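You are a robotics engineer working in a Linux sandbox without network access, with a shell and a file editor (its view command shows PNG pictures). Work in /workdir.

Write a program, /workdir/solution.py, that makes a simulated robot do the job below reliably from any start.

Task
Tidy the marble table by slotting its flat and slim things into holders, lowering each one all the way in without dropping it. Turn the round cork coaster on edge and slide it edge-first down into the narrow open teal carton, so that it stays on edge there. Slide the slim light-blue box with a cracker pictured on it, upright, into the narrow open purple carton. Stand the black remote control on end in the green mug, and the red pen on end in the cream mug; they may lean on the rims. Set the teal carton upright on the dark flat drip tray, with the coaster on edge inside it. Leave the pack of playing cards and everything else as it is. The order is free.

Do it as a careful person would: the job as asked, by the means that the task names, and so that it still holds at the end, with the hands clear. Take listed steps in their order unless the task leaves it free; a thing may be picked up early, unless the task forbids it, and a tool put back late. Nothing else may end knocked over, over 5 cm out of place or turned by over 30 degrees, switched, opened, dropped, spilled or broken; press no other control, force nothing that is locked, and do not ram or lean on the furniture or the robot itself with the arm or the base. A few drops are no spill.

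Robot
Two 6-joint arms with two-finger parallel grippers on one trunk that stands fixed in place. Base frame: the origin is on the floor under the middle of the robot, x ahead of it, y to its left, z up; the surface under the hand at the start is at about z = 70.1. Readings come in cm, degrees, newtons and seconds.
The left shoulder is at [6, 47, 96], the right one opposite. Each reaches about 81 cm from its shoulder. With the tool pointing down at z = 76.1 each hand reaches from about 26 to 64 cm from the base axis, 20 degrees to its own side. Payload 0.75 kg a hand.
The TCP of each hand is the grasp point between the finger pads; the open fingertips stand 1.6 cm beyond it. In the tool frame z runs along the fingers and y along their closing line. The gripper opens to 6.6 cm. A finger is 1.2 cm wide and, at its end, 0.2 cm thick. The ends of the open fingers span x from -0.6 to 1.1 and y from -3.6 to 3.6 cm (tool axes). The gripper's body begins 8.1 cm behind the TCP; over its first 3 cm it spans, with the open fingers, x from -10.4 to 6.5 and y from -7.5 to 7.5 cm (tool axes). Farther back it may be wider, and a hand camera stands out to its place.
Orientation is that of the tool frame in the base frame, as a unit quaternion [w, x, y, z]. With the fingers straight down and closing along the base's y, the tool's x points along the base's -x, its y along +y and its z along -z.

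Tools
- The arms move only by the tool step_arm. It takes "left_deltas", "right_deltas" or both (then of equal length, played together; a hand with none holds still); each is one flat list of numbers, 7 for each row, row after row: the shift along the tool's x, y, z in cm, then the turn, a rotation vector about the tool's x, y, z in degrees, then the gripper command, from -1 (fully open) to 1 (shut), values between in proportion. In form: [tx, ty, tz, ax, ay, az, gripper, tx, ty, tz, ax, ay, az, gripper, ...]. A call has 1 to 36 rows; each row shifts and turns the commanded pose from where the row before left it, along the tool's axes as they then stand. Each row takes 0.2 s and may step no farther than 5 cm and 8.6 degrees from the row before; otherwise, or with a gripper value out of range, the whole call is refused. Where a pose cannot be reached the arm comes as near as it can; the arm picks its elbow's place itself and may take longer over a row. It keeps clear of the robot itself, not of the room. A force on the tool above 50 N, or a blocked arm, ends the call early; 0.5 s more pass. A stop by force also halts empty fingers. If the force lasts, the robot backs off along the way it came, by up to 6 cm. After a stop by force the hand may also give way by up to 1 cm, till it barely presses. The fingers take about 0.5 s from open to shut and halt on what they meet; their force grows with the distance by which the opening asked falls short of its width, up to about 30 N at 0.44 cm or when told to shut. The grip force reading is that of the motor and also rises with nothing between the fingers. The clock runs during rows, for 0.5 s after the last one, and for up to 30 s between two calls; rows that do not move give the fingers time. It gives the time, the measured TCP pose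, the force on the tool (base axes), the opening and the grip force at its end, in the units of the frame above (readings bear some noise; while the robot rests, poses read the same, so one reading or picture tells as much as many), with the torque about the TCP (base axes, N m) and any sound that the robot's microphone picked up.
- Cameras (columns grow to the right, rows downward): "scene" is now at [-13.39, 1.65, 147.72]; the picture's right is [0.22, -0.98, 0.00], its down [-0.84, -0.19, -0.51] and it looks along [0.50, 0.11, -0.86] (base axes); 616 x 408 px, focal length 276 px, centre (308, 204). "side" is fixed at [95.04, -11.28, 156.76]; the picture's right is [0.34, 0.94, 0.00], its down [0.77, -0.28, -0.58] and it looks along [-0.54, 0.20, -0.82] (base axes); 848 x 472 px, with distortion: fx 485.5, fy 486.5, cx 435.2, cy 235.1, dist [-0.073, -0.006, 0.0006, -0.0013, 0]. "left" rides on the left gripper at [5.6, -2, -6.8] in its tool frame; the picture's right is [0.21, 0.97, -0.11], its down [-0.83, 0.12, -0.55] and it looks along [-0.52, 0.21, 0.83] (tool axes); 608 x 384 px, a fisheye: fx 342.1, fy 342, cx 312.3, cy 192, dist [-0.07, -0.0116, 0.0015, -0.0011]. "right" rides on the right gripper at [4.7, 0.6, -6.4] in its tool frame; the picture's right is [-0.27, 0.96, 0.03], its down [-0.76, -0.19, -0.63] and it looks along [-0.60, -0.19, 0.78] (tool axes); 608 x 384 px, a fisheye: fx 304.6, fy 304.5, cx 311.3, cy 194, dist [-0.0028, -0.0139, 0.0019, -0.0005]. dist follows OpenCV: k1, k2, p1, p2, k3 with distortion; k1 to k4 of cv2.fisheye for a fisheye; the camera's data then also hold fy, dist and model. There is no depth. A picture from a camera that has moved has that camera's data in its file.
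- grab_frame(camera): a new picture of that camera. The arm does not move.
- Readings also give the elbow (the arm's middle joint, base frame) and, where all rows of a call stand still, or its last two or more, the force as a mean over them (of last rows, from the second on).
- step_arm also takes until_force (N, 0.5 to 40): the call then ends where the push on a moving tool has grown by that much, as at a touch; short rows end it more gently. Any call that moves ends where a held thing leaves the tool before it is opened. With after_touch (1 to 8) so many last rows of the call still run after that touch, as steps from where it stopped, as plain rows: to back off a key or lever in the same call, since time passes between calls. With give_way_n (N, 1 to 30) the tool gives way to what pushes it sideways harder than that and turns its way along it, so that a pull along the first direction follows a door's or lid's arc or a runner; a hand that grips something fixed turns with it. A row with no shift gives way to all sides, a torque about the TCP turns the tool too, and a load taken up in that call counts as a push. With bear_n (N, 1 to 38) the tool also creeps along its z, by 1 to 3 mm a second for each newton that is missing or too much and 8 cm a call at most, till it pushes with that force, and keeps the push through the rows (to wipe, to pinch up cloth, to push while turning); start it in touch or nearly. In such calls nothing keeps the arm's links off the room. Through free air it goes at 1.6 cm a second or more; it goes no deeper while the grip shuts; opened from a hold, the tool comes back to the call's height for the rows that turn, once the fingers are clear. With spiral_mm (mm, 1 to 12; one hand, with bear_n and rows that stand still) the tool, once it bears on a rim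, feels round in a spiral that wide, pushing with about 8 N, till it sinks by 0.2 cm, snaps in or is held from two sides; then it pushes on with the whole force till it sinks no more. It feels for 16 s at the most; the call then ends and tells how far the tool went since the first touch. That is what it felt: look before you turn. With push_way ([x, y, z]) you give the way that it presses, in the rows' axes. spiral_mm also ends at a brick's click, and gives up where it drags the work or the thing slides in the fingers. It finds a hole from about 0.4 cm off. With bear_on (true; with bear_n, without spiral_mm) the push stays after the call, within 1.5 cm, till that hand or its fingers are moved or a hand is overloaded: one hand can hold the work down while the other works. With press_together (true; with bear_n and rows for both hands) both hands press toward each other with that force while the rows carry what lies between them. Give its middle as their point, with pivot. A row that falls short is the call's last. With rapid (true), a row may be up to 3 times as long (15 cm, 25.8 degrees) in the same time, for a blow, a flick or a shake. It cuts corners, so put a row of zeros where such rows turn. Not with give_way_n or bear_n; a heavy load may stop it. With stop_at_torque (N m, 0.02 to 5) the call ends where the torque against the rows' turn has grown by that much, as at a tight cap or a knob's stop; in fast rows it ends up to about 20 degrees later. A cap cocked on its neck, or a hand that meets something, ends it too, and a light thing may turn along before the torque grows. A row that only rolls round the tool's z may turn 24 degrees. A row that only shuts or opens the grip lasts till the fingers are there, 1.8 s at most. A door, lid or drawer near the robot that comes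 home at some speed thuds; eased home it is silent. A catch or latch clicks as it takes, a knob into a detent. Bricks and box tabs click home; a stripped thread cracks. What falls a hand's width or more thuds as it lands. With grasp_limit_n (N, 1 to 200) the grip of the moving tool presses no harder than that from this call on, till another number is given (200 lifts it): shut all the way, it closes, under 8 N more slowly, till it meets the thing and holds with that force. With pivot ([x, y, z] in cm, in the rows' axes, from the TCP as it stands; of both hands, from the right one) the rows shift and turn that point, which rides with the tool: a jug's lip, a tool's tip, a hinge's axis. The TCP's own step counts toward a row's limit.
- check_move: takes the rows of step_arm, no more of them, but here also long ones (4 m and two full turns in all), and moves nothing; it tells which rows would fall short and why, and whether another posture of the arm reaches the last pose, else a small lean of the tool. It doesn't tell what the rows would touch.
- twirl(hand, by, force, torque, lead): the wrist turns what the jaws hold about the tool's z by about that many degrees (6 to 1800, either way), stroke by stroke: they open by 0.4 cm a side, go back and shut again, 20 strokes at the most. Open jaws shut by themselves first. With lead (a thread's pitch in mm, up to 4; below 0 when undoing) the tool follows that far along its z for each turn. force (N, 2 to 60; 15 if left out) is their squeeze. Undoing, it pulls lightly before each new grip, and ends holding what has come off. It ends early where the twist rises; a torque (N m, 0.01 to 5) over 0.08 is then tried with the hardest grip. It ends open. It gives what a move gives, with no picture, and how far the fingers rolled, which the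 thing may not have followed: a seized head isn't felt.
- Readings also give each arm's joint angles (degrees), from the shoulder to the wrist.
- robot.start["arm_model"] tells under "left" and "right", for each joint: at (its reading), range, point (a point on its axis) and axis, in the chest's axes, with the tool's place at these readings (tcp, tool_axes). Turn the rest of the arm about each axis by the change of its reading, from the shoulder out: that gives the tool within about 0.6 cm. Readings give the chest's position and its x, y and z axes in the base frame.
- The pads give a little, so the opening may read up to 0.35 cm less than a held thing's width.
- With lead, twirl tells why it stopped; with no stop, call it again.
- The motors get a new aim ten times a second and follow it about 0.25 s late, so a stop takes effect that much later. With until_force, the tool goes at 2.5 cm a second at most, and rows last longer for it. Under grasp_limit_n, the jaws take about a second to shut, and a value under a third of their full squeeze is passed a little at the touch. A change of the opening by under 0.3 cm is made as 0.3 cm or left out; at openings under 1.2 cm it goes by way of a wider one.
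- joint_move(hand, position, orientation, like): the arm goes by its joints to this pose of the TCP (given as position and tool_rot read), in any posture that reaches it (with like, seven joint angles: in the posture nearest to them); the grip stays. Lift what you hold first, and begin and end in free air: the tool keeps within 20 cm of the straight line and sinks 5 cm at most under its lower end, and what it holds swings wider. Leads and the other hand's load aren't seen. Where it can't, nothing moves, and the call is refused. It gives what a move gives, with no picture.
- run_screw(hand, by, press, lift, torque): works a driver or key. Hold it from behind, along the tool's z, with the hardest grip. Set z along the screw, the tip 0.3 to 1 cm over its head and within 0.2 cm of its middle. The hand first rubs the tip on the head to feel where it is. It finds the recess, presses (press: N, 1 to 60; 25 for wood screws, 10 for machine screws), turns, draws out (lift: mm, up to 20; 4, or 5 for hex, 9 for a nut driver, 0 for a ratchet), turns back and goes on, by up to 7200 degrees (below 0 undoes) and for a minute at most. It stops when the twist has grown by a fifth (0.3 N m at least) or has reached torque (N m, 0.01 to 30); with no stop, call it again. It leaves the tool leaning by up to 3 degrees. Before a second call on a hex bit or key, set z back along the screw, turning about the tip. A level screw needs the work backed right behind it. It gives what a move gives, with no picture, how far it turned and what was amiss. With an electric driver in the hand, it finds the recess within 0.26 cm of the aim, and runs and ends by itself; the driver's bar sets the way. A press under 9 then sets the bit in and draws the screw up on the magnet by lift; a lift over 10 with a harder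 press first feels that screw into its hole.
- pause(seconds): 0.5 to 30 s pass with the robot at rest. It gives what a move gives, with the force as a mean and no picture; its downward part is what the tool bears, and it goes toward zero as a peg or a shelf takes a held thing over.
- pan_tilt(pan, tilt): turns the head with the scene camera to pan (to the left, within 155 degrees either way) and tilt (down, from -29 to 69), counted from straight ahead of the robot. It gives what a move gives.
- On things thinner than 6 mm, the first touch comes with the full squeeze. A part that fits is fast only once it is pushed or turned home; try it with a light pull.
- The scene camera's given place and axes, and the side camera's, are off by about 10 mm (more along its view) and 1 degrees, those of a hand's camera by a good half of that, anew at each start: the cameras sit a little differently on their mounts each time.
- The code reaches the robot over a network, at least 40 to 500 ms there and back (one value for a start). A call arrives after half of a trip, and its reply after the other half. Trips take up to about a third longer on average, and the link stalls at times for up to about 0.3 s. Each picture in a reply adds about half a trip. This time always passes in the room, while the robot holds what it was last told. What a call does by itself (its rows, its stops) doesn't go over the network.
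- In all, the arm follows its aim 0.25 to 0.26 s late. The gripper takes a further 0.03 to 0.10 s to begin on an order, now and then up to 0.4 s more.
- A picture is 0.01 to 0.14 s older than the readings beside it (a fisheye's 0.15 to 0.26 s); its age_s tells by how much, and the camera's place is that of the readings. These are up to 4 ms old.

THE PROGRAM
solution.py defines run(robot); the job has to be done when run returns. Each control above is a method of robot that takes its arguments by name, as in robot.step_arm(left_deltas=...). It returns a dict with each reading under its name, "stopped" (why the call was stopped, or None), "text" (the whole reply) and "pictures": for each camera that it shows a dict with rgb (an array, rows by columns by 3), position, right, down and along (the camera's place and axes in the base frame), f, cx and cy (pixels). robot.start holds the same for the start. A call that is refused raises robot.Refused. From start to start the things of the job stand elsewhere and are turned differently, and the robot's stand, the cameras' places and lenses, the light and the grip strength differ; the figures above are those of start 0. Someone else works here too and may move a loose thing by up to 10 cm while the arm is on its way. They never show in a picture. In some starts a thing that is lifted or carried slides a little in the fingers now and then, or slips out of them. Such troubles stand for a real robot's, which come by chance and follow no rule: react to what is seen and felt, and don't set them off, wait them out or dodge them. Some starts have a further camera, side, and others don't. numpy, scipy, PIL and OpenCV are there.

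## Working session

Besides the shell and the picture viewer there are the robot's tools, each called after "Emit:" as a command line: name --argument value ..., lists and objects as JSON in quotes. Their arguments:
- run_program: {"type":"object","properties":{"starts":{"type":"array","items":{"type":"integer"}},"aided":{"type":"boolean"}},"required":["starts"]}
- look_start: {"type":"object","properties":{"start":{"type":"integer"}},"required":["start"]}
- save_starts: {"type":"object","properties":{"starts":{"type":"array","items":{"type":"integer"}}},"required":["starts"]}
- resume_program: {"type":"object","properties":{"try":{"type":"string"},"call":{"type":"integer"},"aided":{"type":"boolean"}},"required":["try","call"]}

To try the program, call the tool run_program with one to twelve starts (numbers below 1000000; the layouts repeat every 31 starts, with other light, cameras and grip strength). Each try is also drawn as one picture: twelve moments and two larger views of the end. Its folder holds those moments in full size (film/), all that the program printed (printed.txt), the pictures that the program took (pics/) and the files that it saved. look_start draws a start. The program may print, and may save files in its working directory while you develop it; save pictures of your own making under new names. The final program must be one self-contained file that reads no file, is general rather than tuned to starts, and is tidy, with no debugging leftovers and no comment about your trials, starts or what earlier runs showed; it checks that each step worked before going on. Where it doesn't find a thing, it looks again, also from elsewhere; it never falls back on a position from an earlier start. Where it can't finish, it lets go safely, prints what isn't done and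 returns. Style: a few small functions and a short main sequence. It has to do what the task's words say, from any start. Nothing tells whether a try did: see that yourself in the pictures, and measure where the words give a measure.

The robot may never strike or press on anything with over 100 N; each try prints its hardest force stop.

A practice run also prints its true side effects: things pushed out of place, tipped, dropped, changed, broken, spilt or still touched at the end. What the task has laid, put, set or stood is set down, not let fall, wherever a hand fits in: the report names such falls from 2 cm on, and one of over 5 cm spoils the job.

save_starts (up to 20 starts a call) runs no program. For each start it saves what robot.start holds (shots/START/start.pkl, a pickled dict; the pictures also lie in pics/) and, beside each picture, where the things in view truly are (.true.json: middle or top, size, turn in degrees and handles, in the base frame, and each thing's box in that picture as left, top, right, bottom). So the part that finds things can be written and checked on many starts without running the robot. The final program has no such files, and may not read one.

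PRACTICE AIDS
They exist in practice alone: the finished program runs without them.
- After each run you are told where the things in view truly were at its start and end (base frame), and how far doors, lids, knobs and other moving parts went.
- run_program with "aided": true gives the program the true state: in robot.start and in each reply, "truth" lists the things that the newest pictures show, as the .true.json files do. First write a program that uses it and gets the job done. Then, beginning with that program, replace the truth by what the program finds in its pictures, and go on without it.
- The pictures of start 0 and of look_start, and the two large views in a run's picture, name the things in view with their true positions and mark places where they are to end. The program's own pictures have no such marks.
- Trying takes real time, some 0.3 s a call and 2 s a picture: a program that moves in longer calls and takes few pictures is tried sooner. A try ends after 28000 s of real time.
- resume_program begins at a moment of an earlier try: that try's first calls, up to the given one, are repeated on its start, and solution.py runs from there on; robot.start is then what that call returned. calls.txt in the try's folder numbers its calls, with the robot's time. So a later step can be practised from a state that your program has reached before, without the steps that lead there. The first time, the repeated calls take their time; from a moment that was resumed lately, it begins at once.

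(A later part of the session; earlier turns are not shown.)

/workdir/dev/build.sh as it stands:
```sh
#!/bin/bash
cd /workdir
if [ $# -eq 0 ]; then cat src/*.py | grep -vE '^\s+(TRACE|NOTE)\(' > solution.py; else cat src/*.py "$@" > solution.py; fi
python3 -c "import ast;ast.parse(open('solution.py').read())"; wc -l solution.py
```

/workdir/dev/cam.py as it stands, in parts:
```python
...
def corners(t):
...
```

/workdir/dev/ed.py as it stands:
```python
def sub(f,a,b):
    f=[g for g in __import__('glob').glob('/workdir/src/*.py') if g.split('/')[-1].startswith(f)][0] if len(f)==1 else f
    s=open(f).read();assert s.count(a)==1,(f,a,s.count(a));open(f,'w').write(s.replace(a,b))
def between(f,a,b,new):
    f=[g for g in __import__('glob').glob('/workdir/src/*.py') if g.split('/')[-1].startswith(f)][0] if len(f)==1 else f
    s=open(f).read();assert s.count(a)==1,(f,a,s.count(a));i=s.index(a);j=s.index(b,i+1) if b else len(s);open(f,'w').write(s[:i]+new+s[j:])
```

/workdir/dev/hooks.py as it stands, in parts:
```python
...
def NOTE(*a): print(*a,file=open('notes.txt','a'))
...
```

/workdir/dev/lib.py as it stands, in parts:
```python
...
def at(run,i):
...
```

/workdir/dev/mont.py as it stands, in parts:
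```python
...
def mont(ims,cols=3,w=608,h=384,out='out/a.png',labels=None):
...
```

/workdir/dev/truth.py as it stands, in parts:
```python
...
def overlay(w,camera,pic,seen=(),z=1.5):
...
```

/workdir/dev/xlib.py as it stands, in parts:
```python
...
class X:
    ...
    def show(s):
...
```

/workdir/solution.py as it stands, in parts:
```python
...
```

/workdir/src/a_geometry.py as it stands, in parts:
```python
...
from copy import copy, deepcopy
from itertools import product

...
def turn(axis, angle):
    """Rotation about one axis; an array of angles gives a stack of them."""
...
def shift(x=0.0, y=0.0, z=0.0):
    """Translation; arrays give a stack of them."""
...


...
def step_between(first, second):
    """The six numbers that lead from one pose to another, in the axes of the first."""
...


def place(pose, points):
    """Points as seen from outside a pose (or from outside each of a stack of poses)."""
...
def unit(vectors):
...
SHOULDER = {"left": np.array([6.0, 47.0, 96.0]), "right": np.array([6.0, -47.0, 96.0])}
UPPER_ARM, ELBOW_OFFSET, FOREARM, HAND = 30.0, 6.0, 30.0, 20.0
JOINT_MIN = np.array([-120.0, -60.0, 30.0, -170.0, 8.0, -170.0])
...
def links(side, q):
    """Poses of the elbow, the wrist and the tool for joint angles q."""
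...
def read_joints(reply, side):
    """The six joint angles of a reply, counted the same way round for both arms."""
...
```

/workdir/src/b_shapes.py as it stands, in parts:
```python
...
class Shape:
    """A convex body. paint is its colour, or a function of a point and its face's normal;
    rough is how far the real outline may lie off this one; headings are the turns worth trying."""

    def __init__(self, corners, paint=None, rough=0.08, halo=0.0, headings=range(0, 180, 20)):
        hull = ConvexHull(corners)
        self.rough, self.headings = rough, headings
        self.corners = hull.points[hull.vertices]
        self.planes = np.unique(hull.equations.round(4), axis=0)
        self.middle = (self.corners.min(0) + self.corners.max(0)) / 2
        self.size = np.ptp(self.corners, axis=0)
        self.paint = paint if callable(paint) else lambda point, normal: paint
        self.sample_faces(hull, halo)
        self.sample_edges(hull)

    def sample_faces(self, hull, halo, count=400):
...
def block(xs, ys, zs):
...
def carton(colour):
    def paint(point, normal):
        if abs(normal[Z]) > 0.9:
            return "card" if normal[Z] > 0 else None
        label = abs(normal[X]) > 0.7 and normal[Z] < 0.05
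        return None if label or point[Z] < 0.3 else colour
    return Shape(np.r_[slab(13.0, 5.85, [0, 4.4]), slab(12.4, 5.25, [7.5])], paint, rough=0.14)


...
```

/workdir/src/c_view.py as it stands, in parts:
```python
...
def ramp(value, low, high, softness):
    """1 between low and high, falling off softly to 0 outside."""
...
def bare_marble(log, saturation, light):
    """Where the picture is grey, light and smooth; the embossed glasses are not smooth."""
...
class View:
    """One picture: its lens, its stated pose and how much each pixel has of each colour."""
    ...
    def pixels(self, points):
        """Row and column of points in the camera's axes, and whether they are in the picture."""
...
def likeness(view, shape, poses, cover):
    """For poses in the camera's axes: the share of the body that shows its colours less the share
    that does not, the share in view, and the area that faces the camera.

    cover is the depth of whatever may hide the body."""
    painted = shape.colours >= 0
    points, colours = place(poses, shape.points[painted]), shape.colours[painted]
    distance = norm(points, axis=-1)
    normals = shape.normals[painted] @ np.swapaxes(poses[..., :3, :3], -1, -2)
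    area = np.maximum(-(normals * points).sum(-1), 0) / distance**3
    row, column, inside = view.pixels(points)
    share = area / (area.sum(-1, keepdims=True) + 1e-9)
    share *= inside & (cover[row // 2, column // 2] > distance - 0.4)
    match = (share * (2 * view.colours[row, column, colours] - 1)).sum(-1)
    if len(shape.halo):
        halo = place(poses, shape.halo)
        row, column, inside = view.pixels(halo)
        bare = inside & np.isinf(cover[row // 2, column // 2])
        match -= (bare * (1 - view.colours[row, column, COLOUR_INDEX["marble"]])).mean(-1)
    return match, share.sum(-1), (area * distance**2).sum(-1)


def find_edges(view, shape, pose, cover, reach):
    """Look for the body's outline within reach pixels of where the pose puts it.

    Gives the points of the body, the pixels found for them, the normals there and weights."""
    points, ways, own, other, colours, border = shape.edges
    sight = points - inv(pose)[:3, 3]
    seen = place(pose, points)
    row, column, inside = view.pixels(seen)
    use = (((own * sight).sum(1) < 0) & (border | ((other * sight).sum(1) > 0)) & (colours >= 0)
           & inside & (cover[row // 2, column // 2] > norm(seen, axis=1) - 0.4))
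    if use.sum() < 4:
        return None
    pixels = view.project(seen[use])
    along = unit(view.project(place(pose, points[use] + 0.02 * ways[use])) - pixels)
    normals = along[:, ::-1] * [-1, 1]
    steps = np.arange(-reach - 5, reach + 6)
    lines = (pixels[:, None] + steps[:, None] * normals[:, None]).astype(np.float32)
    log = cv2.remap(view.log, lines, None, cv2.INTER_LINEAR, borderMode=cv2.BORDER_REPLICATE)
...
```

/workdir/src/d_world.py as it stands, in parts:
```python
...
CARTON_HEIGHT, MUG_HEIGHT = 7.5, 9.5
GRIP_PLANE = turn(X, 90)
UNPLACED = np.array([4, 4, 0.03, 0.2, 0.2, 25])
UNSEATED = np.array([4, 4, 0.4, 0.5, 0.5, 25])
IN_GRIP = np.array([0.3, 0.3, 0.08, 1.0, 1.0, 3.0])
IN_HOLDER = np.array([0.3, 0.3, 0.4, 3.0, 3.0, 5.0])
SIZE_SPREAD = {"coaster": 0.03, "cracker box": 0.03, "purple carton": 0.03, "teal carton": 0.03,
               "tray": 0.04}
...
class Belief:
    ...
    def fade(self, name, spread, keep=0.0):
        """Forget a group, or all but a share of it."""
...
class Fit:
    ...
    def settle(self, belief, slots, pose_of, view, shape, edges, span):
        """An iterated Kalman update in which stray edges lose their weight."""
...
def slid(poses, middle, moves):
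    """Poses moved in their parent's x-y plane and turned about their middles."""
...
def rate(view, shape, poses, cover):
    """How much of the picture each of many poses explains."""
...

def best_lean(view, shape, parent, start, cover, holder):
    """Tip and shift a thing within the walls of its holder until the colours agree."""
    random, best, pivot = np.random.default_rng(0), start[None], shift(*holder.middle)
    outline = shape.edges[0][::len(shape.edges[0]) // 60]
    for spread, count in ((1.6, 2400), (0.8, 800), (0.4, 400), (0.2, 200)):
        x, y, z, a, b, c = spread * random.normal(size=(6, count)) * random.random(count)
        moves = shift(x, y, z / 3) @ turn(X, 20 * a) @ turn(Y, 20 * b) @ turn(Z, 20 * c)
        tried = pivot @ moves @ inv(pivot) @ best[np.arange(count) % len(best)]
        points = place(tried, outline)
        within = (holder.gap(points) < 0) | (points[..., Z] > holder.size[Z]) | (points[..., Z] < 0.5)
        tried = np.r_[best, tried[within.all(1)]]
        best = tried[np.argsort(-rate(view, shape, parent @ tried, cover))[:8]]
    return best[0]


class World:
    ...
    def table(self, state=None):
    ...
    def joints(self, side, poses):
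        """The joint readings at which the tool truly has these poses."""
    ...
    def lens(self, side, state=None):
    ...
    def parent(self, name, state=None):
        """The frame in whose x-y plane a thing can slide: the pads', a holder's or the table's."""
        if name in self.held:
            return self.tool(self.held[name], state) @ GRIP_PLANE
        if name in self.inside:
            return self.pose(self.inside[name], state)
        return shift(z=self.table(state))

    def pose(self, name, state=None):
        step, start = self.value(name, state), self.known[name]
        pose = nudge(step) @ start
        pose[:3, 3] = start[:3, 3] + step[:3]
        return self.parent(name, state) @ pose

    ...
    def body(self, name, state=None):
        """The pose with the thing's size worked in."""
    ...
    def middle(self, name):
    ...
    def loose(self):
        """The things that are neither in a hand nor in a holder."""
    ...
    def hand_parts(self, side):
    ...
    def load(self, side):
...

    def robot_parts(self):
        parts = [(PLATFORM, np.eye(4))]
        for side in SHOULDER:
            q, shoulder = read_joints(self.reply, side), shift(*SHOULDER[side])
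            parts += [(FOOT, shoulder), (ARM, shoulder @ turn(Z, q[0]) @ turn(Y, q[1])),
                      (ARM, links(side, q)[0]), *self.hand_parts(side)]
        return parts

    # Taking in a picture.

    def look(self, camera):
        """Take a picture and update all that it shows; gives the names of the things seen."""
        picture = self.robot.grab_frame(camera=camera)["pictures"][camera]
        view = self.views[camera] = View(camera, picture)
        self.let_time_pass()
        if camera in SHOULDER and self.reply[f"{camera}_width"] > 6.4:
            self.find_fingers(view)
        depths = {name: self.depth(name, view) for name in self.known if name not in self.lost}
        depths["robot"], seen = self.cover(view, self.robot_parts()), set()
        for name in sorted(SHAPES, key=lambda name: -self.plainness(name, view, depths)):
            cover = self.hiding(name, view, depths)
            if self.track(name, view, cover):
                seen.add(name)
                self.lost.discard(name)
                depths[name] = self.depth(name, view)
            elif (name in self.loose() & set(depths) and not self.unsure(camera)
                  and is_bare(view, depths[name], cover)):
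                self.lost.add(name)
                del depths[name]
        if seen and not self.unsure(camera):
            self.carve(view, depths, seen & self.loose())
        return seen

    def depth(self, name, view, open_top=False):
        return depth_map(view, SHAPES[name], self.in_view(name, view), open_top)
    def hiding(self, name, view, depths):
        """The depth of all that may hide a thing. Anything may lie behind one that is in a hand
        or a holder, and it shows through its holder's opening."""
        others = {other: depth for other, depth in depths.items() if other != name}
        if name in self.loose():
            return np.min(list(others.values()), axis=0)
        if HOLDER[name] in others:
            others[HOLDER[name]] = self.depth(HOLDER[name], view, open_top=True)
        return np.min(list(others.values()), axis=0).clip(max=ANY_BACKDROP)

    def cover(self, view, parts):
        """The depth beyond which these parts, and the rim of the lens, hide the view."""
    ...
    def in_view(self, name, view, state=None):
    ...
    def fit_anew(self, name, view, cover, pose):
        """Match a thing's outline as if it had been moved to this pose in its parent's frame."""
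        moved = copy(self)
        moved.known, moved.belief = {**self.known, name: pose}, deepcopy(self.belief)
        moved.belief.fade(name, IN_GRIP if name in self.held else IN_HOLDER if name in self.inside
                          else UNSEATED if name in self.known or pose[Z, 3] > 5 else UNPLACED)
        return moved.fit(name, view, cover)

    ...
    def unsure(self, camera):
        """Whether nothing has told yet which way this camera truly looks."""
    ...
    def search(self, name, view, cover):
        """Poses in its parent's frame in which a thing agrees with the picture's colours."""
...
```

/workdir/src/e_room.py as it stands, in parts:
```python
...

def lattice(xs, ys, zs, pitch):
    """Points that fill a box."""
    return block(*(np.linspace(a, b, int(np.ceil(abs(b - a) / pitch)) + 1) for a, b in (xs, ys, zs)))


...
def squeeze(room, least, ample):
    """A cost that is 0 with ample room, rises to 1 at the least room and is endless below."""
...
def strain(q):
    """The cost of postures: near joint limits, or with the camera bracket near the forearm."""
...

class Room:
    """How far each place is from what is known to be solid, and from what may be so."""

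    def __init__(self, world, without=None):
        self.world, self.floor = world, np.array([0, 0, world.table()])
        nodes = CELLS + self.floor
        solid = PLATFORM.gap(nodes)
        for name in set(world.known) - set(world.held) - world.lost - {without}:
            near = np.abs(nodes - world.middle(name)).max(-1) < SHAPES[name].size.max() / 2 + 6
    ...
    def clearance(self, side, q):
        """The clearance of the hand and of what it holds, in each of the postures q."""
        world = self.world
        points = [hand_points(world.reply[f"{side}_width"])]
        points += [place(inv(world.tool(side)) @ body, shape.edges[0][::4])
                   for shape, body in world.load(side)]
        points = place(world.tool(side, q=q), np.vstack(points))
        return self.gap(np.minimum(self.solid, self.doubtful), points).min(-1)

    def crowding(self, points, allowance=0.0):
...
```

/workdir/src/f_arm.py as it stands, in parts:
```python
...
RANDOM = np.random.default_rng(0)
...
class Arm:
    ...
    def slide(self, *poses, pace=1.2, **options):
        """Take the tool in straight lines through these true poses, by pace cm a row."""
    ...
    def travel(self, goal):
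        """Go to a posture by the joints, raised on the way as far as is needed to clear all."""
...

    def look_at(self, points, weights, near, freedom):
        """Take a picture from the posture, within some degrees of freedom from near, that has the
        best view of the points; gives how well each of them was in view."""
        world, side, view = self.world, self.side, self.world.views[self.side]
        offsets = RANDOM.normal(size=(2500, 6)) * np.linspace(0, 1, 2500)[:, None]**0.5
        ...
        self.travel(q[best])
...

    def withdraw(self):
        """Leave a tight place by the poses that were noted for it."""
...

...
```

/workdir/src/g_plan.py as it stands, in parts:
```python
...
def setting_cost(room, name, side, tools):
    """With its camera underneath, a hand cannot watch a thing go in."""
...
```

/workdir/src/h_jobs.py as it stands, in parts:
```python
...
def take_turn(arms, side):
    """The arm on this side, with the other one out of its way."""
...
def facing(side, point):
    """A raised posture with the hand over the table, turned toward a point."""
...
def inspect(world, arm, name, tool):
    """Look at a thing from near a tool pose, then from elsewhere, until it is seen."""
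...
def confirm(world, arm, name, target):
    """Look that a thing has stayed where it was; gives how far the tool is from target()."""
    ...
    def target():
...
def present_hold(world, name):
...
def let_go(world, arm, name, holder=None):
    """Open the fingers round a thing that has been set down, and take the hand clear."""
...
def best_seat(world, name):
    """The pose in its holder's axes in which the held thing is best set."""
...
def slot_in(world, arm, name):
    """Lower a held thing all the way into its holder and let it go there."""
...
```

```bash
cd /workdir && export OMP_NUM_THREADS=1 && cat > dev/bench.py <<'E'
# bench.py kind runs [names]: kind in loose, held, inside; perturbs the belief and sees what a look makes of it
exec(open('/workdir/dev/lib.py').read())
import re,os,collections,multiprocessing as mp
BAD={'014_start6':55,'014_start7':55,'014_start8':51,'013_start8':14,'014_start12':63}
def cases(pattern):
    out=[]
    for d in sorted(sum((glob.glob('/workdir/runs/'+p) for p in pattern.split(',')),[])):
        run=os.path.basename(d);phase=None
        for line in open(d+'/notes.txt'):
            m=re.match(r'> (\w+) (teal carton|coaster|cracker box|remote|pen)',line)
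            if m: phase,name=m.groups();k=0
            if line.startswith(('> survey','! SET')): phase=None
            m=re.match(r'  pic (\d+) (\w)',line)
            if m and phase:
                i=int(m[1]);held='T:' in line or '*' in line;k+=1
                if i>=BAD.get(run,999) or 'NEW '+name in line or (run,i) in(('014_start10',18),('014_start10',19),('014_start9',55)) or not os.path.exists(f'{d}/l{i:03d}.pkl'): continue
                if phase=='pick' and not held: out.append(('loose',run,i,name,m[2],k))
                if phase=='slot_in': out.append(('holder',run,i,HOLDER[name],m[2],k))
                if held: out.append(('held',run,i,name,m[2],k*(phase!='pick')))
                if phase=='let_go' and name!='teal carton': out.append(('inside',run,i,name,m[2],k))
    return out
def ends(w,n,P):
    L=SHAPES[n].size*[.5,0,0]*(len(SHAPES[n].headings)>1);return place(P,SHAPES[n].middle+np.array([L,-L]))
def err(w,n,P):
    a,b=ends(w,n,P),ends(w,n,inv(w.parent(n))@w.pose(n));return min(norm(a-b,axis=1).max(),norm(a[::-1]-b,axis=1).max())
def prepare(c,pert):
    kind,run,i,n,cam,k=c;w,camera=at(run,i);r=np.random.default_rng(i*7+len(run)+int(run[-1]))
    P=inv(w.parent(n))@w.pose(n)
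    if pert:
        a=r.uniform(0,6.3)
        if kind=='held':
            d=r.uniform(0,1.2);M=shift(d*np.cos(a),d*np.sin(a))@turn(Z,r.choice([-1,1])*r.uniform(6,30))
        else:
            d=r.uniform(2.5,10);M=shift(d*np.cos(a),d*np.sin(a))
        for m in [n]+['purple carton']*(n=='coaster' and kind=='loose'): w.known[m]=M@w.known[m]
    return w,camera,P
def one(c):
    res=[]
    for pert in ([0] if c[0]=='inside' else [0,1]):
        w,camera,P=prepare(c,pert);n=c[3]
        if (c[0]=='held')!=(n in w.held): return c,['skip']
        seen=w.look(camera);e=err(w,n,P)
        res.append(('lost' if n in w.lost else 'unseen') if n not in seen else 'ok' if e<1.3 or c[0]=='inside' else 'FALSE')
    return c,res
if __name__=='__main__':
    C=[c for c in cases(sys.argv[2]) if c[0] in sys.argv[1].split(',') and (len(sys.argv)<4 or c[3][:4] in sys.argv[3:] or c[3] in sys.argv[3:])];t=time.time()
    R=mp.Pool(2).map(one,C,4);pickle.dump(R,open('/workdir/out/bench.pkl','wb'));T=collections.defaultdict(lambda:[collections.Counter(),collections.Counter()])
    for c,r in R:
        for j,x in enumerate(r): T[c[0],c[3],'scene' if c[4]=='s' else 'hand'][j][x]+=1
    for k in sorted(T): print(*k,'|',' '.join(f'{a}:{b}' for a,b in sorted(T[k][0].items())),'| moved',' '.join(f'{a}:{b}' for a,b in sorted(T[k][1].items())))
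    print(len(C),round(time.time()-t),'s')
E
cat > dev/bv.py <<'E'
# show bench cases: bv.py name cam(s/h) pert outcome [skip] [count]
import sys;A=sys.argv[1:];sys.argv=sys.argv[:1];__name__='x';exec(open('/workdir/dev/bench.py').read())
R=pickle.load(open('/workdir/out/bench.pkl','rb'));pert=int(A[2])
C=[c for c,r in R if any(c[3].startswith(a) for a in A[0].split(',')) and (A[1]=='a' or (c[4]=='s')==(A[1]=='s')) and len(r)>pert and r[pert] in A[3].split(',')]
k=int(A[4]) if len(A)>4 else 0;N=int(A[5]) if len(A)>5 else 12;C=C[k::max(1,len(C)//N)][:N];ims=[];lab=[]
for c in C:
    w,camera,P=prepare(c,pert);msg=[]
    def TRACE(w,name,view,fit,proof,pose,std):
        if name==c[3]: msg.append('[e%.1f was%.2f s%.2f sh%.2f m%.2f su%.0f]'%(norm(ends(w,name,P).mean(0)-ends(w,name,pose).mean(0)),std,fit.support,fit.share,fit.match,fit.surprise))
    seen=w.look(camera);ims.append(overlay(w,camera,w.robot.cur['pictures'][camera],seen));lab.append(f'{c[1][1:3]}_{c[1][9:]}:{c[2]} k{c[5]}');print(lab[-1],*msg[:2])
mont(ims,4,390,246,labels=lab)
E
timeout 570 python3 dev/bench.py held,inside '01[234]*'
```

```text
held coaster hand | ok:69 unseen:1 | moved FALSE:17 ok:44 unseen:9
held coaster scene | ok:6 unseen:4 | moved ok:6 unseen:4
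held cracker box hand | ok:70 | moved FALSE:29 ok:12 unseen:29
held cracker box scene | ok:8 unseen:1 | moved FALSE:5 ok:3 unseen:1
held pen hand | FALSE:1 ok:47 unseen:7 | moved FALSE:32 ok:13 unseen:10
held pen scene | ok:8 unseen:11 | moved FALSE:1 ok:7 unseen:11
held remote hand | ok:51 unseen:15 | moved FALSE:10 ok:2 unseen:54
held remote scene | FALSE:1 ok:5 unseen:5 | moved FALSE:2 unseen:9
held teal carton hand | ok:65 unseen:5 | moved FALSE:27 ok:5 unseen:38
held teal carton scene | ok:15 unseen:1 | moved FALSE:10 ok:3 unseen:3
inside coaster hand | ok:12 unseen:2 | moved 
inside cracker box hand | ok:14 | moved 
inside pen hand | ok:10 unseen:1 | moved 
inside pen scene | ok:4 unseen:6 | moved 
inside remote hand | ok:11 unseen:4 | moved 
inside remote scene | ok:4 | moved 
464 234 s
```

```bash
cd /workdir && export OMP_NUM_THREADS=1 && timeout 575 python3 dev/bench.py loose,holder '01[234]*'
```

```text
holder cream mug hand | ok:24 unseen:19 | moved FALSE:1 lost:3 ok:10 unseen:29
holder cream mug scene | ok:15 unseen:4 | moved lost:1 ok:14 unseen:4
holder green mug hand | ok:41 unseen:11 | moved lost:4 ok:21 unseen:27
holder green mug scene | ok:10 unseen:1 | moved ok:8 unseen:3
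holder purple carton hand | ok:48 unseen:8 | moved FALSE:4 lost:14 ok:13 unseen:25
holder purple carton scene | ok:9 | moved ok:9
holder teal carton hand | ok:46 unseen:10 | moved FALSE:1 lost:2 ok:10 unseen:43
holder teal carton scene | ok:10 | moved ok:9 unseen:1
holder tray hand | ok:38 unseen:18 | moved lost:3 ok:9 unseen:44
holder tray scene | ok:16 | moved ok:16
loose coaster hand | ok:56 | moved ok:48 unseen:8
loose cracker box hand | ok:56 | moved lost:15 ok:23 unseen:18
loose pen hand | ok:44 | moved FALSE:1 lost:5 ok:34 unseen:4
loose remote hand | ok:54 unseen:8 | moved FALSE:1 lost:21 ok:7 unseen:33
loose remote scene | ok:4 unseen:4 | moved ok:1 unseen:7
loose teal carton hand | ok:58 unseen:12 | moved FALSE:6 lost:12 ok:20 unseen:32
loose teal carton scene | ok:12 | moved ok:5 unseen:7
636 313 s
```

```bash
cd /workdir && export OMP_NUM_THREADS=1 && python3 dev/bv.py cream,green,purple,teal,remote h 0 unseen 0 20 | cut -c1-120 | head -20
```

```text
12_1:32 k2 [e3.5 was0.44 s0.20 sh0.21 m0.03 su0]
13_0:35 k2
13_0:76 k4
13_11:41 k2
13_11:70 k4 [e3.6 was0.50 s0.44 sh0.19 m0.18 su0]
13_2:52 k2
13_2:58 k8
13_2:72 k5
13_3:47 k4 [e7.7 was0.46 s0.37 sh0.58 m0.30 su0]
13_3:64 k4
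13_4:57 k6
13_4:70 k6
14_10:23 k3
14_10:30 k3
14_10:55 k2
14_10:69 k4
14_10:92 k4 [e16.1 was-0.08 s0.35 sh0.52 m0.21 su1] [e4.9 was-0.08 s0.23 sh0.12 m-0.09 su0]
14_5:62 k2 [e4.0 was-0.08 s0.31 sh0.12 m0.09 su0]
14_7:17 k4
14_9:15 k2 [e3.7 was0.29 s0.11 sh0.61 m0.51 su0] [e18.0 was0.29 s0.00 sh0.00 m0.00 su0]
```

View /workdir/out/a.png

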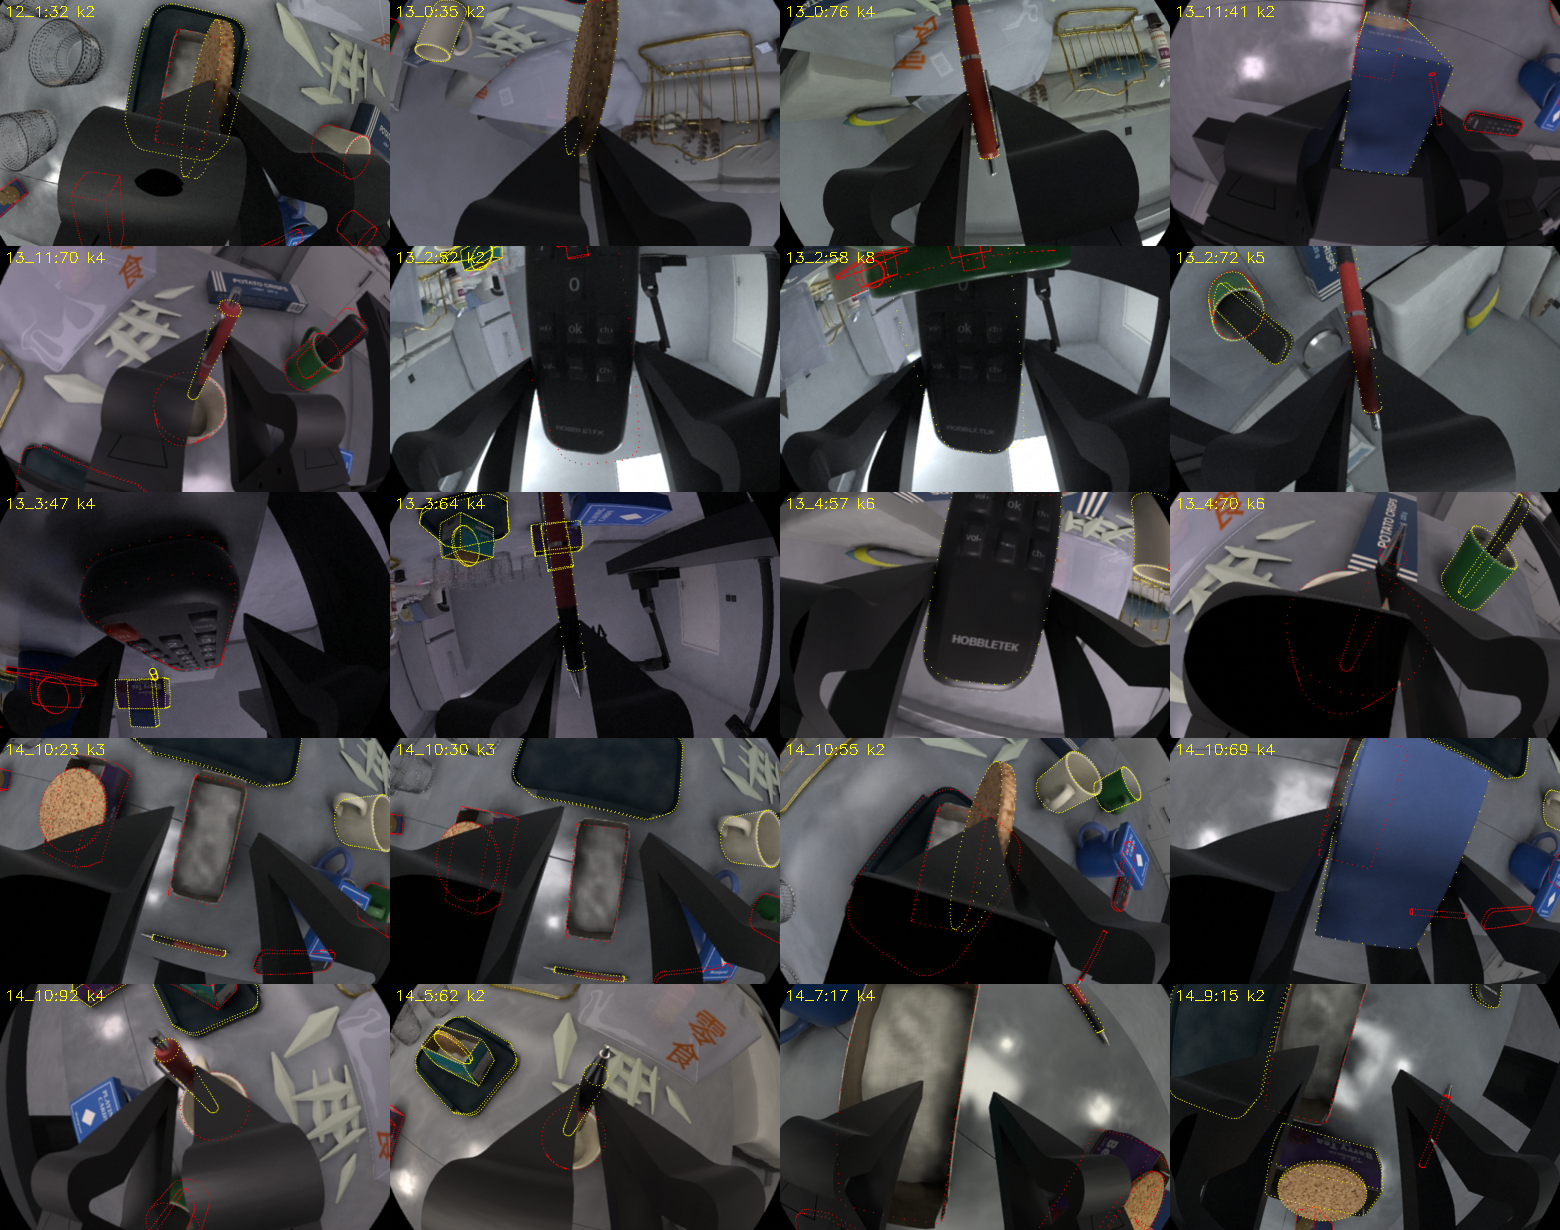

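```bash
cd /workdir && export OMP_NUM_THREADS=1 && cat > /tmp/e.py <<'E'
exec(open('dev/ed.py').read())
# ---- world
sub('d','IN_GRIP = np.array([0.3, 0.3, 0.08, 1.0, 1.0, 3.0])\n','IN_GRIP = np.array([0.3, 0.3, 0.08, 1.0, 1.0, 3.0])\nSLID = np.array([0.6, 0.6, 0.08, 1.0, 1.0, 6.0])\n')
sub('d','''        pose[:3, 3] = start[:3, 3] + step[:3]
''','''        if name not in self.held:
            pose[:3, 3] = start[:3, 3] + step[:3]
''')
sub('d','''        if HOLDER[name] in others:
''','''        if name == "remote":
            others["robot"] = np.where(np.isinf(others["robot"]), np.inf, 0)
        if HOLDER[name] in others:
''')
sub('d','''or a holder, and it shows through its holder's opening."""''','''or a holder, it shows through its holder's opening, and black does not show on black."""''')
sub('d','''moved.belief.fade(name, IN_GRIP if name''','''moved.belief.fade(name, SLID if name''')
sub('d','''def best_lean(''','''def best_slide(view, shape, parent, start, cover):
    """Swing and shift a held thing between the pads until the colours agree."""
    x, y, angle = block(np.arange(-2, 2.1, 0.5), np.arange(-2, 2.1, 0.5), range(-60, 61, 3)).T
    tried = shift(x, y) @ turn(Z, angle) @ start
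    gripped = (shape.gap(place(inv(tried), PADS)).min(1) < 0.3) & (np.hypot(x, y) < 2.1)
    rating = rate(view, shape, parent @ tried[gripped], cover)
    effort = (np.hypot(x, y) / 2 + np.abs(angle) / 60)[gripped]
    return tried[gripped][np.argsort(0.12 * effort * np.abs(rating) - rating)[:1]]


def best_lean(''')
sub('d','GRIP_PLANE = turn(X, 90)\n','GRIP_PLANE = turn(X, 90)\nPADS = block([0.3], [-0.5, 0.5, 1.5], [0])\n')
sub('d','''        if name in self.inside:
            holder = SHAPES''','''        if name in self.held:
            start = inv(self.parent(name)) @ self.body(name)
            return list(best_slide(view, shape, parent, start, cover) @ inv(size))
        if name in self.inside:
            holder = SHAPES''')
sub('d','''        if name in self.held:
            moves = block(np.arange(-3, 3.1), np.arange(-3, 3.1), np.arange(-40, 41, 10))
            return slid(inv(self.parent(name)) @ self.pose(name), shape.middle, moves)
''','')
sub('d','''        if seen and not self.unsure(camera):
''','''        self.drop_doubles(view, depths)
        if seen and not self.unsure(camera):
''')
sub('d','''        return seen

''','''        return seen - self.lost

    def drop_doubles(self, view, depths):
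        """Of two things that are taken to be in one place, only the likelier one is there."""
        for pair in combinations(sorted(self.loose() & set(depths) - {"tray"}), 2):
            if norm(self.middle(pair[0]) - self.middle(pair[1])) < 2.5:
                self.lost.add(min(pair, key=lambda name: likeness(
                    view, SHAPES[name], self.in_view(name, view), depths["robot"])[0]))

''')
sub('a','from itertools import product','from itertools import combinations, product')
# ---- room
sub('e','''class Room:''','''def skeleton(side, q):
    """Points along the forearm and the hand."""
    elbow, wrist, tool = (link[..., :3, 3] for link in links(side, q))
    return np.concatenate([np.linspace(elbow, wrist, 5, axis=-2), np.linspace(wrist, tool, 4, axis=-2)], -2)


class Room:''')
sub('e','''        return self.gap(np.minimum(self.solid, self.doubtful), points).min(-1)
''','''        other = skeleton(OTHER[side], read_joints(world.reply, OTHER[side]))
        apart = norm(skeleton(side, q)[..., None, :] - other, axis=-1).min((-1, -2)) - ARMS_APART
        return np.minimum(self.gap(np.minimum(self.solid, self.doubtful), points).min(-1), apart)
''')
sub('e','''
def lattice(''','''
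ARMS_APART = 21.0


def lattice(''')
sub('a','UPPER_ARM, ELBOW_OFFSET, FOREARM, HAND = ','OTHER = {"left": "right", "right": "left"}\nUPPER_ARM, ELBOW_OFFSET, FOREARM, HAND = ')
between('d','    def robot_parts(self):','    # Taking in a picture','''    def arm_parts(self, side):
        q, shoulder = read_joints(self.reply, side), shift(*SHOULDER[side])
        return [(FOOT, shoulder), (ARM, shoulder @ turn(Z, q[0]) @ turn(Y, q[1])),
                (ARM, links(side, q)[0]), *self.hand_parts(side)]

    def robot_parts(self):
        return [(PLATFORM, np.eye(4)), *self.arm_parts("left"), *self.arm_parts("right")]

''')
# ---- arm
between('f','    def look_at(','    def withdraw','''    def view_quality(self, lenses, points):
        """How well each point would show from each pose of the hand's camera."""
        world, side, view = self.world, self.side, self.world.views[self.side]
        row, column, inside = view.pixels(place(inv(lenses), points))
        own = grey_erosion(world.cover(view, world.hand_parts(side) + world.load(side)), 5)
        sight = lenses[:, None, :3, 3] - points
        return (inside * np.isinf(own[row // 2, column // 2]) * ramp(unit(sight)[..., Z], 0.55, 9, 0.4)
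                * np.minimum(1, 36 / norm(sight, axis=-1))**2)

    def look_at(self, points, weights, near, freedom, favour=lambda eyes: 1):
        """Take a picture from the posture, within some degrees of freedom from near, that has the
        best view of the points; gives what was seen and how well each point was in view."""
        world, side, room = self.world, self.side, Room(self.world)
        least = min(2.5, room.clearance(side, near) - 0.1) if favour(np.ones((1, 3))) is 1 else 2.5
        lowest = min((world.tool(side, q=near) @ world.lens(side))[Z, 3] - 1, world.table() + 28)
        best, scale = near, freedom * np.array([0.8, 0.5, 0.6, 0.8, 0.8, 2])
        for spread, count in ((1, 2500), (0.35, 600)):
            q = best + spread * scale * RANDOM.normal(size=(count, 6)) * np.linspace(0, 1, count)[:, None]**0.5
            lenses = world.tool(side, q=q) @ world.lens(side)
            quality = self.view_quality(lenses, points) * favour(lenses[:, :3, 3])
            cost = (strain(q) + squeeze(room.clearance(side, q), least, 5) + norm((q - near) / scale, axis=1) / 4
                    - 8 * quality @ weights / (np.max(quality @ weights) + 1e-6))
            choice = np.argmin(np.where(lenses[:, Z, 3] > lowest, cost, np.inf))
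            best = q[choice]
        self.travel(best)
        return world.look(side), quality[choice]

''')
E
sed -n '/def look_at/,/def withdraw/p' src/f_arm.py | wc -l
```

```text
20
```

```bash
cd /workdir && export OMP_NUM_THREADS=1 && sed -i '/^# ---- arm/,$d' /tmp/e.py && cat >> /tmp/e.py <<'E'
between('f','    def look_at(','    def withdraw','''    def view_quality(self, lenses, points):
        """How well each point would show from each pose of the hand's camera."""
        world, side, view = self.world, self.side, self.world.views[self.side]
        row, column, inside = view.pixels(place(inv(lenses), points))
        own = grey_erosion(world.cover(view, world.hand_parts(side) + world.load(side)), 5)
        sight = lenses[:, None, :3, 3] - points
        return (inside * np.isinf(own[row // 2, column // 2]) * ramp(unit(sight)[..., Z], 0.55, 9, 0.4)
                * np.minimum(1, 36 / norm(sight, axis=-1))**2)

    def look_at(self, points, near, freedom, weigh=lambda eyes: 1):
        """Take a picture from the posture, within some degrees of freedom from near, that has the
        best view of the points; gives what was seen and how well each point was in view.

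        weigh tells what each point counts for from each place of the camera."""
        world, side = self.world, self.side
        offsets = RANDOM.normal(size=(3000, 6)) * np.linspace(0, 1, 3000)[:, None]**0.5
        q = near + freedom * offsets * [0.8, 0.5, 0.6, 0.8, 0.8, 2]
        lenses = world.tool(side, q=q) @ world.lens(side)
        quality, room = self.view_quality(lenses, points), Room(world).clearance(side, q)
        worth = (quality * weigh(lenses[:, :3, 3])).sum(1)
        cost = (strain(q) + squeeze(room, np.clip(room[0] - 0.1, 0.5, 2.5), 5)
                + norm(offsets, axis=1) / 4)
        cost[lenses[:, Z, 3] < min(lenses[0, Z, 3] - 1, world.table() + 28)] = np.inf
        best = np.argmin(cost - 8 * worth / worth[np.isfinite(cost)].max(initial=1e-6))
        if np.isfinite(cost[best]):
            self.travel(q[best])
        return world.look(side), quality[best]

    def watch(self, points):
        """Look at points round the other hand from the side of its fingers, past its arm."""
        world, other = self.world, OTHER[self.side]

        def weigh(eyes):
            sights = unit(eyes - points[:, None])
            hits = [[shape.hit(place(inv(pose), point)[0], rays @ pose[:3, :3])
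                     for point, rays in zip(points, sights)] for shape, pose in world.arm_parts(other)]
            return (np.isinf(hits).all(0) * (0.3 + np.abs(sights @ world.tool(other)[:3, Y]))).T

        return self.look_at(points, facing(self.side, points.mean(0)), 36, weigh)[0]

''')
sub('f','''class Setback(''','''def facing(side, point):
    """A raised posture with the hand over the table, turned toward a point."""
    x, y = (point - SHOULDER[side])[:2]
    return LOOKING_DOWN + [np.degrees(np.arctan2(y, x)), 0, 0, 0, 0, 0]


class Setback(''')
sub('f','PARKED = np.array([50, -14, 100, 0, 90, 0])\n','PARKED = np.array([50, -14, 100, 0, 90, 0])\nLOOKING_DOWN = np.array([0, 10, 80, 0, 90, 0])\n')
sub('h','LOOKING_DOWN = np.array([0, 10, 80, 0, 90, 0])\n','')
between('h','def facing(','def survey','')
sub('h','arm.look_at(points, weights, near, 30)[1]','arm.look_at(points, near, 30, lambda eyes: weights)[1]')
sub('h','arm.look_at(points, np.ones(len(points)), near, freedom)','arm.look_at(points, near, freedom)')
between('g','def setting_cost(','def ways_to_take','''def setting_cost(room, name, side, tools):
    """The fingers stay above the holder's rim, and the hand's camera is best on top."""
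    rim = room.world.table() + SHAPES[HOLDER[name]].corners[:, Z].max()
    sunk = squeeze((tools @ shift(z=1.6))[..., Z, 3] - rim, -1.0, 0.8)
    blind = np.clip(-tools[..., Z, X], 0, 0.4)
    return sunk + blind + room.cost(side, tools, JOBS[name].opening, BACK_OFF, JOBS[name].depth + 5)


''')
between('h','def confirm(','def reach_for','''def confirm(world, arm, name, target):
    """Look that a thing has stayed where it was; gives whether it was seen, and how far the tool
    is from target()."""
    before = target()
    seen = world.look(arm.side)
    if world.held:
        seen |= world.look(OTHER[arm.side])
    if not seen >= {name, *world.held}:
        seen |= world.look("scene")
    change = step_between(before, target())
    miss = step_between(world.tool(arm.side), target())
    NOTE("confirm", name, name in seen, change.round(1), miss.round(1))
    if name in world.lost or norm(change[:3]) > 2 or norm(change[3:]) > 10:
        raise Setback(f"the {name} or the load has shifted")
    return name in seen, norm(miss[:3]) + 0.05 * norm(miss[3:])


def home_in(world, arm, name, target):
    """Take the tool to target(), which is reckoned anew after each look at the named thing.
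    The first time that it does not show from there, it is looked for from elsewhere."""
    arm.slide(target())
    for _ in range(3):
        arm.settle()
        seen, miss = confirm(world, arm, name, target)
        if not seen and name not in world.doubted:
            world.doubted.add(name)
            raise Setback(f"the {name} does not show where it should")
        arm.slide(target())
        if miss < 0.7:
            break
    world.doubted.discard(name)
    arm.settle()


''')
sub('d','self.known, self.held, self.inside, self.views, self.lost = {}, {}, {}, {}, set()\n','self.known, self.held, self.inside, self.views = {}, {}, {}, {}\n        self.lost, self.doubted = set(), set()\n')
sub('h','if confirm(world, arm, name, target) > 1.3:','if confirm(world, arm, name, target)[1] > 1.3:')
sub('h','''    arm.way_out = [shift(z=LIFT) @ tool]
    arm.withdraw()
    check_grip''','''    NOTE(world.look(arm.side))
    arm.way_out = [shift(z=LIFT) @ tool]
    arm.withdraw()
    check_grip''')
sub('h','''    arm.withdraw()
    inspect(world, arm, name, shift(z=LIFT) @ tool)
''','''    arm.withdraw()
    if name not in world.look(OTHER[arm.side]) and name not in world.look("scene"):
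        inspect(world, arm, name, shift(z=LIFT) @ tool)
''')
between('h','def slot_in(','def advance','''def slot_in(world, arms, name):
    """Lower a held thing all the way into its holder, with the other hand watching, and let go."""
    arm = take_turn(arms, world.held[name])
    holder, depth = HOLDER[name], JOBS[name].depth

    def seated(height=0.0):
        return shift(z=height) @ world.pose(holder) @ seat @ present_hold(world, name)

    seat = best_seat(world, name)
    inspect(world, arm, holder, seated(depth + 5))
    seat = best_seat(world, name)
    arm.travel(world.joints(arm.side, seated(depth + 5)))
    arm.way_out = [seated(depth + 5)]
    arms[OTHER[arm.side]].watch(np.vstack([place(world.body(thing), SHAPES[thing].points[::40])
                                           for thing in (name, holder)]))
    confirm(world, arm, holder, seated)
    if norm(step_between(arm.way_out[0], seated(depth + 5)) / [2, 2, 2, 8, 8, 8]) > 1:
        raise Setback(f"the {name} or the {holder} has shifted")
    home_in(world, arm, holder, lambda: seated(depth + 1.5))
    arm.way_out = [seated(depth + 1.5), seated(depth + 5)]
    for height in sorted({max(depth - 1.7, 1.2), 1.2}, reverse=True):
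        arm.slide(seated(height), pace=0.6, free=False)
        confirm(world, arm, holder, seated)
        sinking = world.tool(arm.side)[Z, 3] - seated()[Z, 3]
        if sinking > height + 1.3:
            raise Setback(f"the {name} caught on the {holder}")
    arm.slide(shift(z=-sinking) @ world.tool(arm.side), pace=0.3, free=False)
    let_go(world, arm, name, None if holder == "tray" else holder)


''')
sub('h','return slot_in(world, take_turn(arms, world.held[name]), name)','return slot_in(world, arms, name)')
sub('c','''        self.bare = bare_marble(''','''        card, black = (self.colours[..., COLOUR_INDEX[colour]] for colour in ("card", "black"))
        np.maximum(card, 0.5 * black, out=card)
        self.bare = bare_marble(''')
E
python3 /tmp/e.py && dev/build.sh dev/hooks.py && timeout 500 python3 dev/bench.py loose,holder '01[234]*' teal purp
```

```text
1729 solution.py
holder purple carton hand | ok:50 unseen:6 | moved FALSE:5 lost:13 ok:13 unseen:25
holder purple carton scene | ok:9 | moved ok:9
holder teal carton hand | ok:46 unseen:10 | moved FALSE:2 lost:2 ok:10 unseen:42
holder teal carton scene | ok:10 | moved ok:10
loose teal carton hand | ok:58 unseen:12 | moved FALSE:6 lost:14 ok:18 unseen:32
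loose teal carton scene | ok:12 | moved ok:5 unseen:7
213 101 s
```

```bash
cd /workdir && export OMP_NUM_THREADS=1 && cat > /tmp/e.py <<'E'
exec(open('dev/ed.py').read())
sub('c','''    painted = shape.colours >= 0
    points, colours = place(poses, shape.points[painted]), shape.colours[painted]
''','''    points, colours = place(poses, shape.points), shape.colours
''')
sub('c','normals = shape.normals[painted] @','normals = shape.normals @')
sub('c','match = (share * (2 * view','match = (share * (colours >= 0) * (2 * view')
sub('b','''            return "card" if normal[Z] > 0 else None
''','''            return "card" if normal[Z] > 0 and (np.abs(point[:2]) > [6.1, 2.55]).any() else None
''')
E
python3 /tmp/e.py && timeout 500 python3 dev/bench.py loose,holder '01[234]*' teal purp
```

```text
holder purple carton hand | ok:37 unseen:19 | moved FALSE:3 lost:15 ok:8 unseen:30
holder purple carton scene | ok:9 | moved ok:9
holder teal carton hand | ok:43 unseen:13 | moved lost:2 ok:7 unseen:47
holder teal carton scene | ok:10 | moved FALSE:1 ok:7 unseen:2
loose teal carton hand | ok:53 unseen:17 | moved FALSE:3 lost:16 ok:8 unseen:43
loose teal carton scene | ok:10 unseen:2 | moved FALSE:1 ok:4 unseen:7
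213 116 s
```

```bash
cd /workdir && export OMP_NUM_THREADS=1 && cat > /tmp/e.py <<'E'
exec(open('dev/ed.py').read())
sub('c','''    points, colours = place(poses, shape.points), shape.colours
''','''    painted = shape.colours >= 0
    points, colours = place(poses, shape.points[painted]), shape.colours[painted]
''')
sub('c','normals = shape.normals @','normals = shape.normals[painted] @')
sub('c','match = (share * (colours >= 0) * (2 * view','match = (share * (2 * view')
sub('b','''            return "card" if normal[Z] > 0 and (np.abs(point[:2]) > [6.1, 2.55]).any() else None
''','''            return "card" if normal[Z] > 0 else None
''')
E
python3 /tmp/e.py; cat > dev/q.py <<'E'
exec(open('/workdir/dev/lib.py').read())
ims=[]
for r,i in [('014_start10',23),('014_start10',18),('014_start7',17),('014_start9',15),('012_start1',32),('014_start10',19)]:
    w,c=at(r,i);p=w.robot.cur['pictures'][c];v=View(c,p);n='teal carton'
    d={m:w.depth(m,v) for m in w.known};d['robot']=w.cover(v,w.robot_parts());cov=w.hiding(n,v,d);f=w.fit(n,v,cov)
    print(r,i,'sup %.2f share %.2f match %.2f'%(f.support,f.share,f.match),[('%.2f %.2f %.2f'%(g.support,g.share,g.match)) for g in [w.fit_anew(n,v,cov,q) for q in w.search(n,v,cov)]])
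    m=(v.colours[...,[COLOUR_INDEX[k] for k in('marble','teal','card')]]*255).astype(np.uint8)
    ims+=[np.clip(p['rgb'][...,::-1]*1.7,0,255).astype(np.uint8),m]
mont(ims,4,390,246)
E
python3 dev/q.py
```

```text
014_start10 23 sup 0.42 share 1.00 match -0.15 []
014_start10 18 sup 0.00 share 0.00 match 0.00 ['0.53 0.98 0.38', '0.09 0.90 0.15']
014_start7 17 sup 0.30 share 0.61 match 0.51 []
014_start9 15 sup 0.29 share 0.60 match 0.53 ['0.30 0.57 0.52', '0.00 0.00 0.00']
012_start1 32 sup 0.38 share 0.07 match 0.05 ['0.19 0.20 0.08', '0.23 0.37 -0.21']
014_start10 19 sup 0.04 share 0.66 match -0.60 ['0.34 0.55 0.08', '0.00 0.00 0.00']
```

View /workdir/out/a.png

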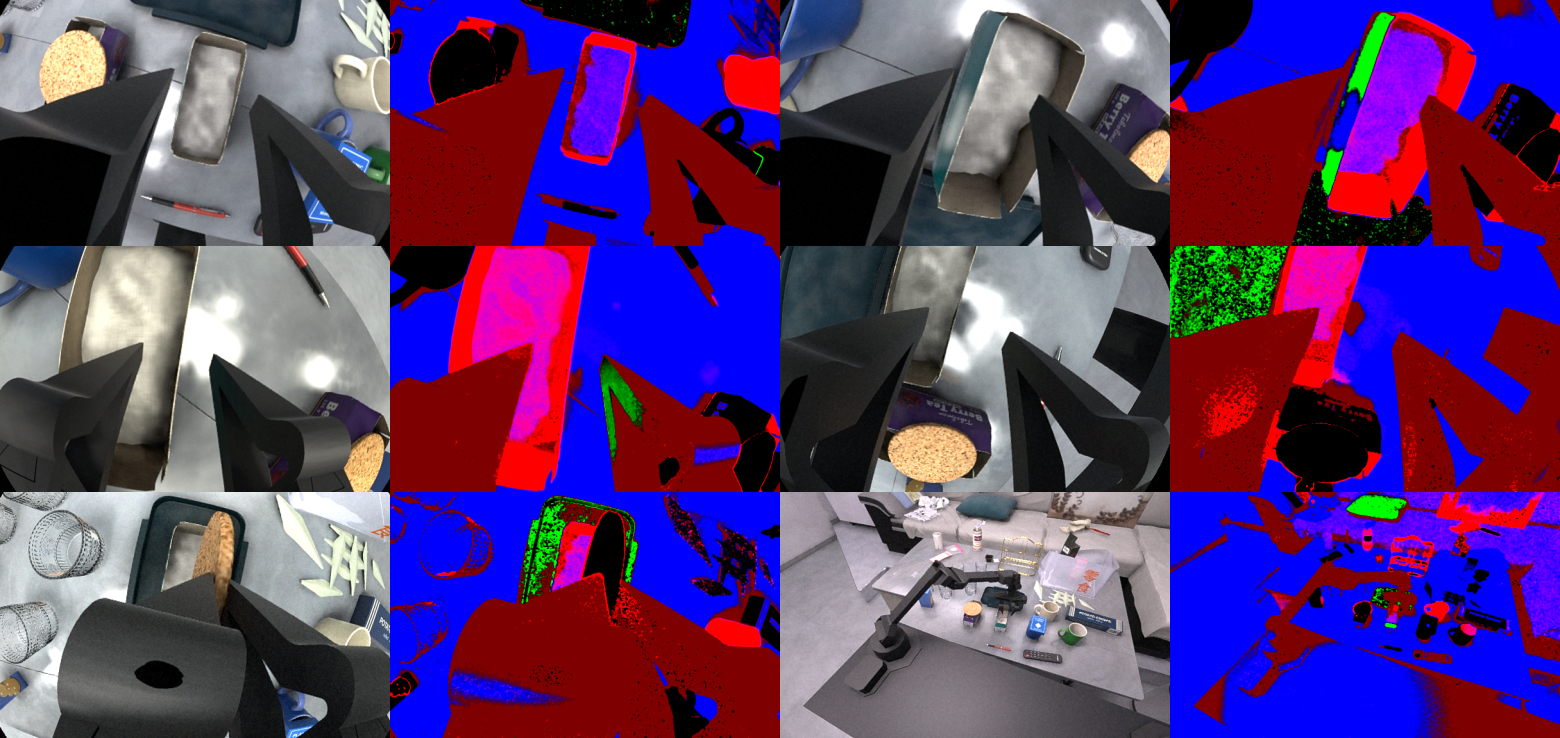

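```bash
cd /workdir && export OMP_NUM_THREADS=1 && cat > /tmp/e.py <<'E'
exec(open('dev/ed.py').read())
sub('c','''        card, black = (self.colours[..., COLOUR_INDEX[colour]] for colour in ("card", "black"))
        np.maximum(card, 0.5 * black, out=card)
''','')
sub('c','''    sight = points - inv(pose)[:3, 3]
''','''    sight = unit(points - inv(pose)[:3, 3])
''')
sub('c','''    use = (((own * sight).sum(1) < 0) & (border | ((other * sight).sum(1) > 0)) & (colours >= 0)
           & inside & (cover''','''    use = (((own * sight).sum(1) < -shape.sliver) & (border | ((other * sight).sum(1) > 0))
           & (colours >= 0) & inside & (cover''')
sub('b','''    rough is how far the real outline may lie off this one; headings are the turns worth trying."""

    def __init__(self, corners, paint=None, rough=0.08, halo=0.0, headings=range(0, 180, 20)):
        hull = ConvexHull(corners)
        self.rough, self.headings = rough, headings
''','''    rough is how far the real outline may lie off this one; headings are the turns worth trying;
    faces seen at a slant (its sine) of less than sliver do not show."""

    def __init__(self, corners, paint=None, rough=0.08, halo=0.0, sliver=0.0,
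                 headings=range(0, 180, 20)):
        hull = ConvexHull(corners)
        self.rough, self.sliver, self.headings = rough, sliver, headings
''')
sub('b','paint, rough=0.14)','paint, 0.14, sliver=0.13)')
E
python3 /tmp/e.py && timeout 500 python3 dev/bench.py loose,holder '01[234]*' teal purp; dev/build.sh dev/hooks.py
```

```text
holder purple carton hand | ok:50 unseen:6 | moved FALSE:6 lost:14 ok:15 unseen:21
holder purple carton scene | ok:9 | moved ok:9
holder teal carton hand | ok:45 unseen:11 | moved FALSE:1 lost:2 ok:11 unseen:42
holder teal carton scene | ok:10 | moved ok:10
loose teal carton hand | ok:68 unseen:2 | moved FALSE:10 lost:11 ok:21 unseen:28
loose teal carton scene | ok:12 | moved ok:10 unseen:2
213 114 s
1729 solution.py
```

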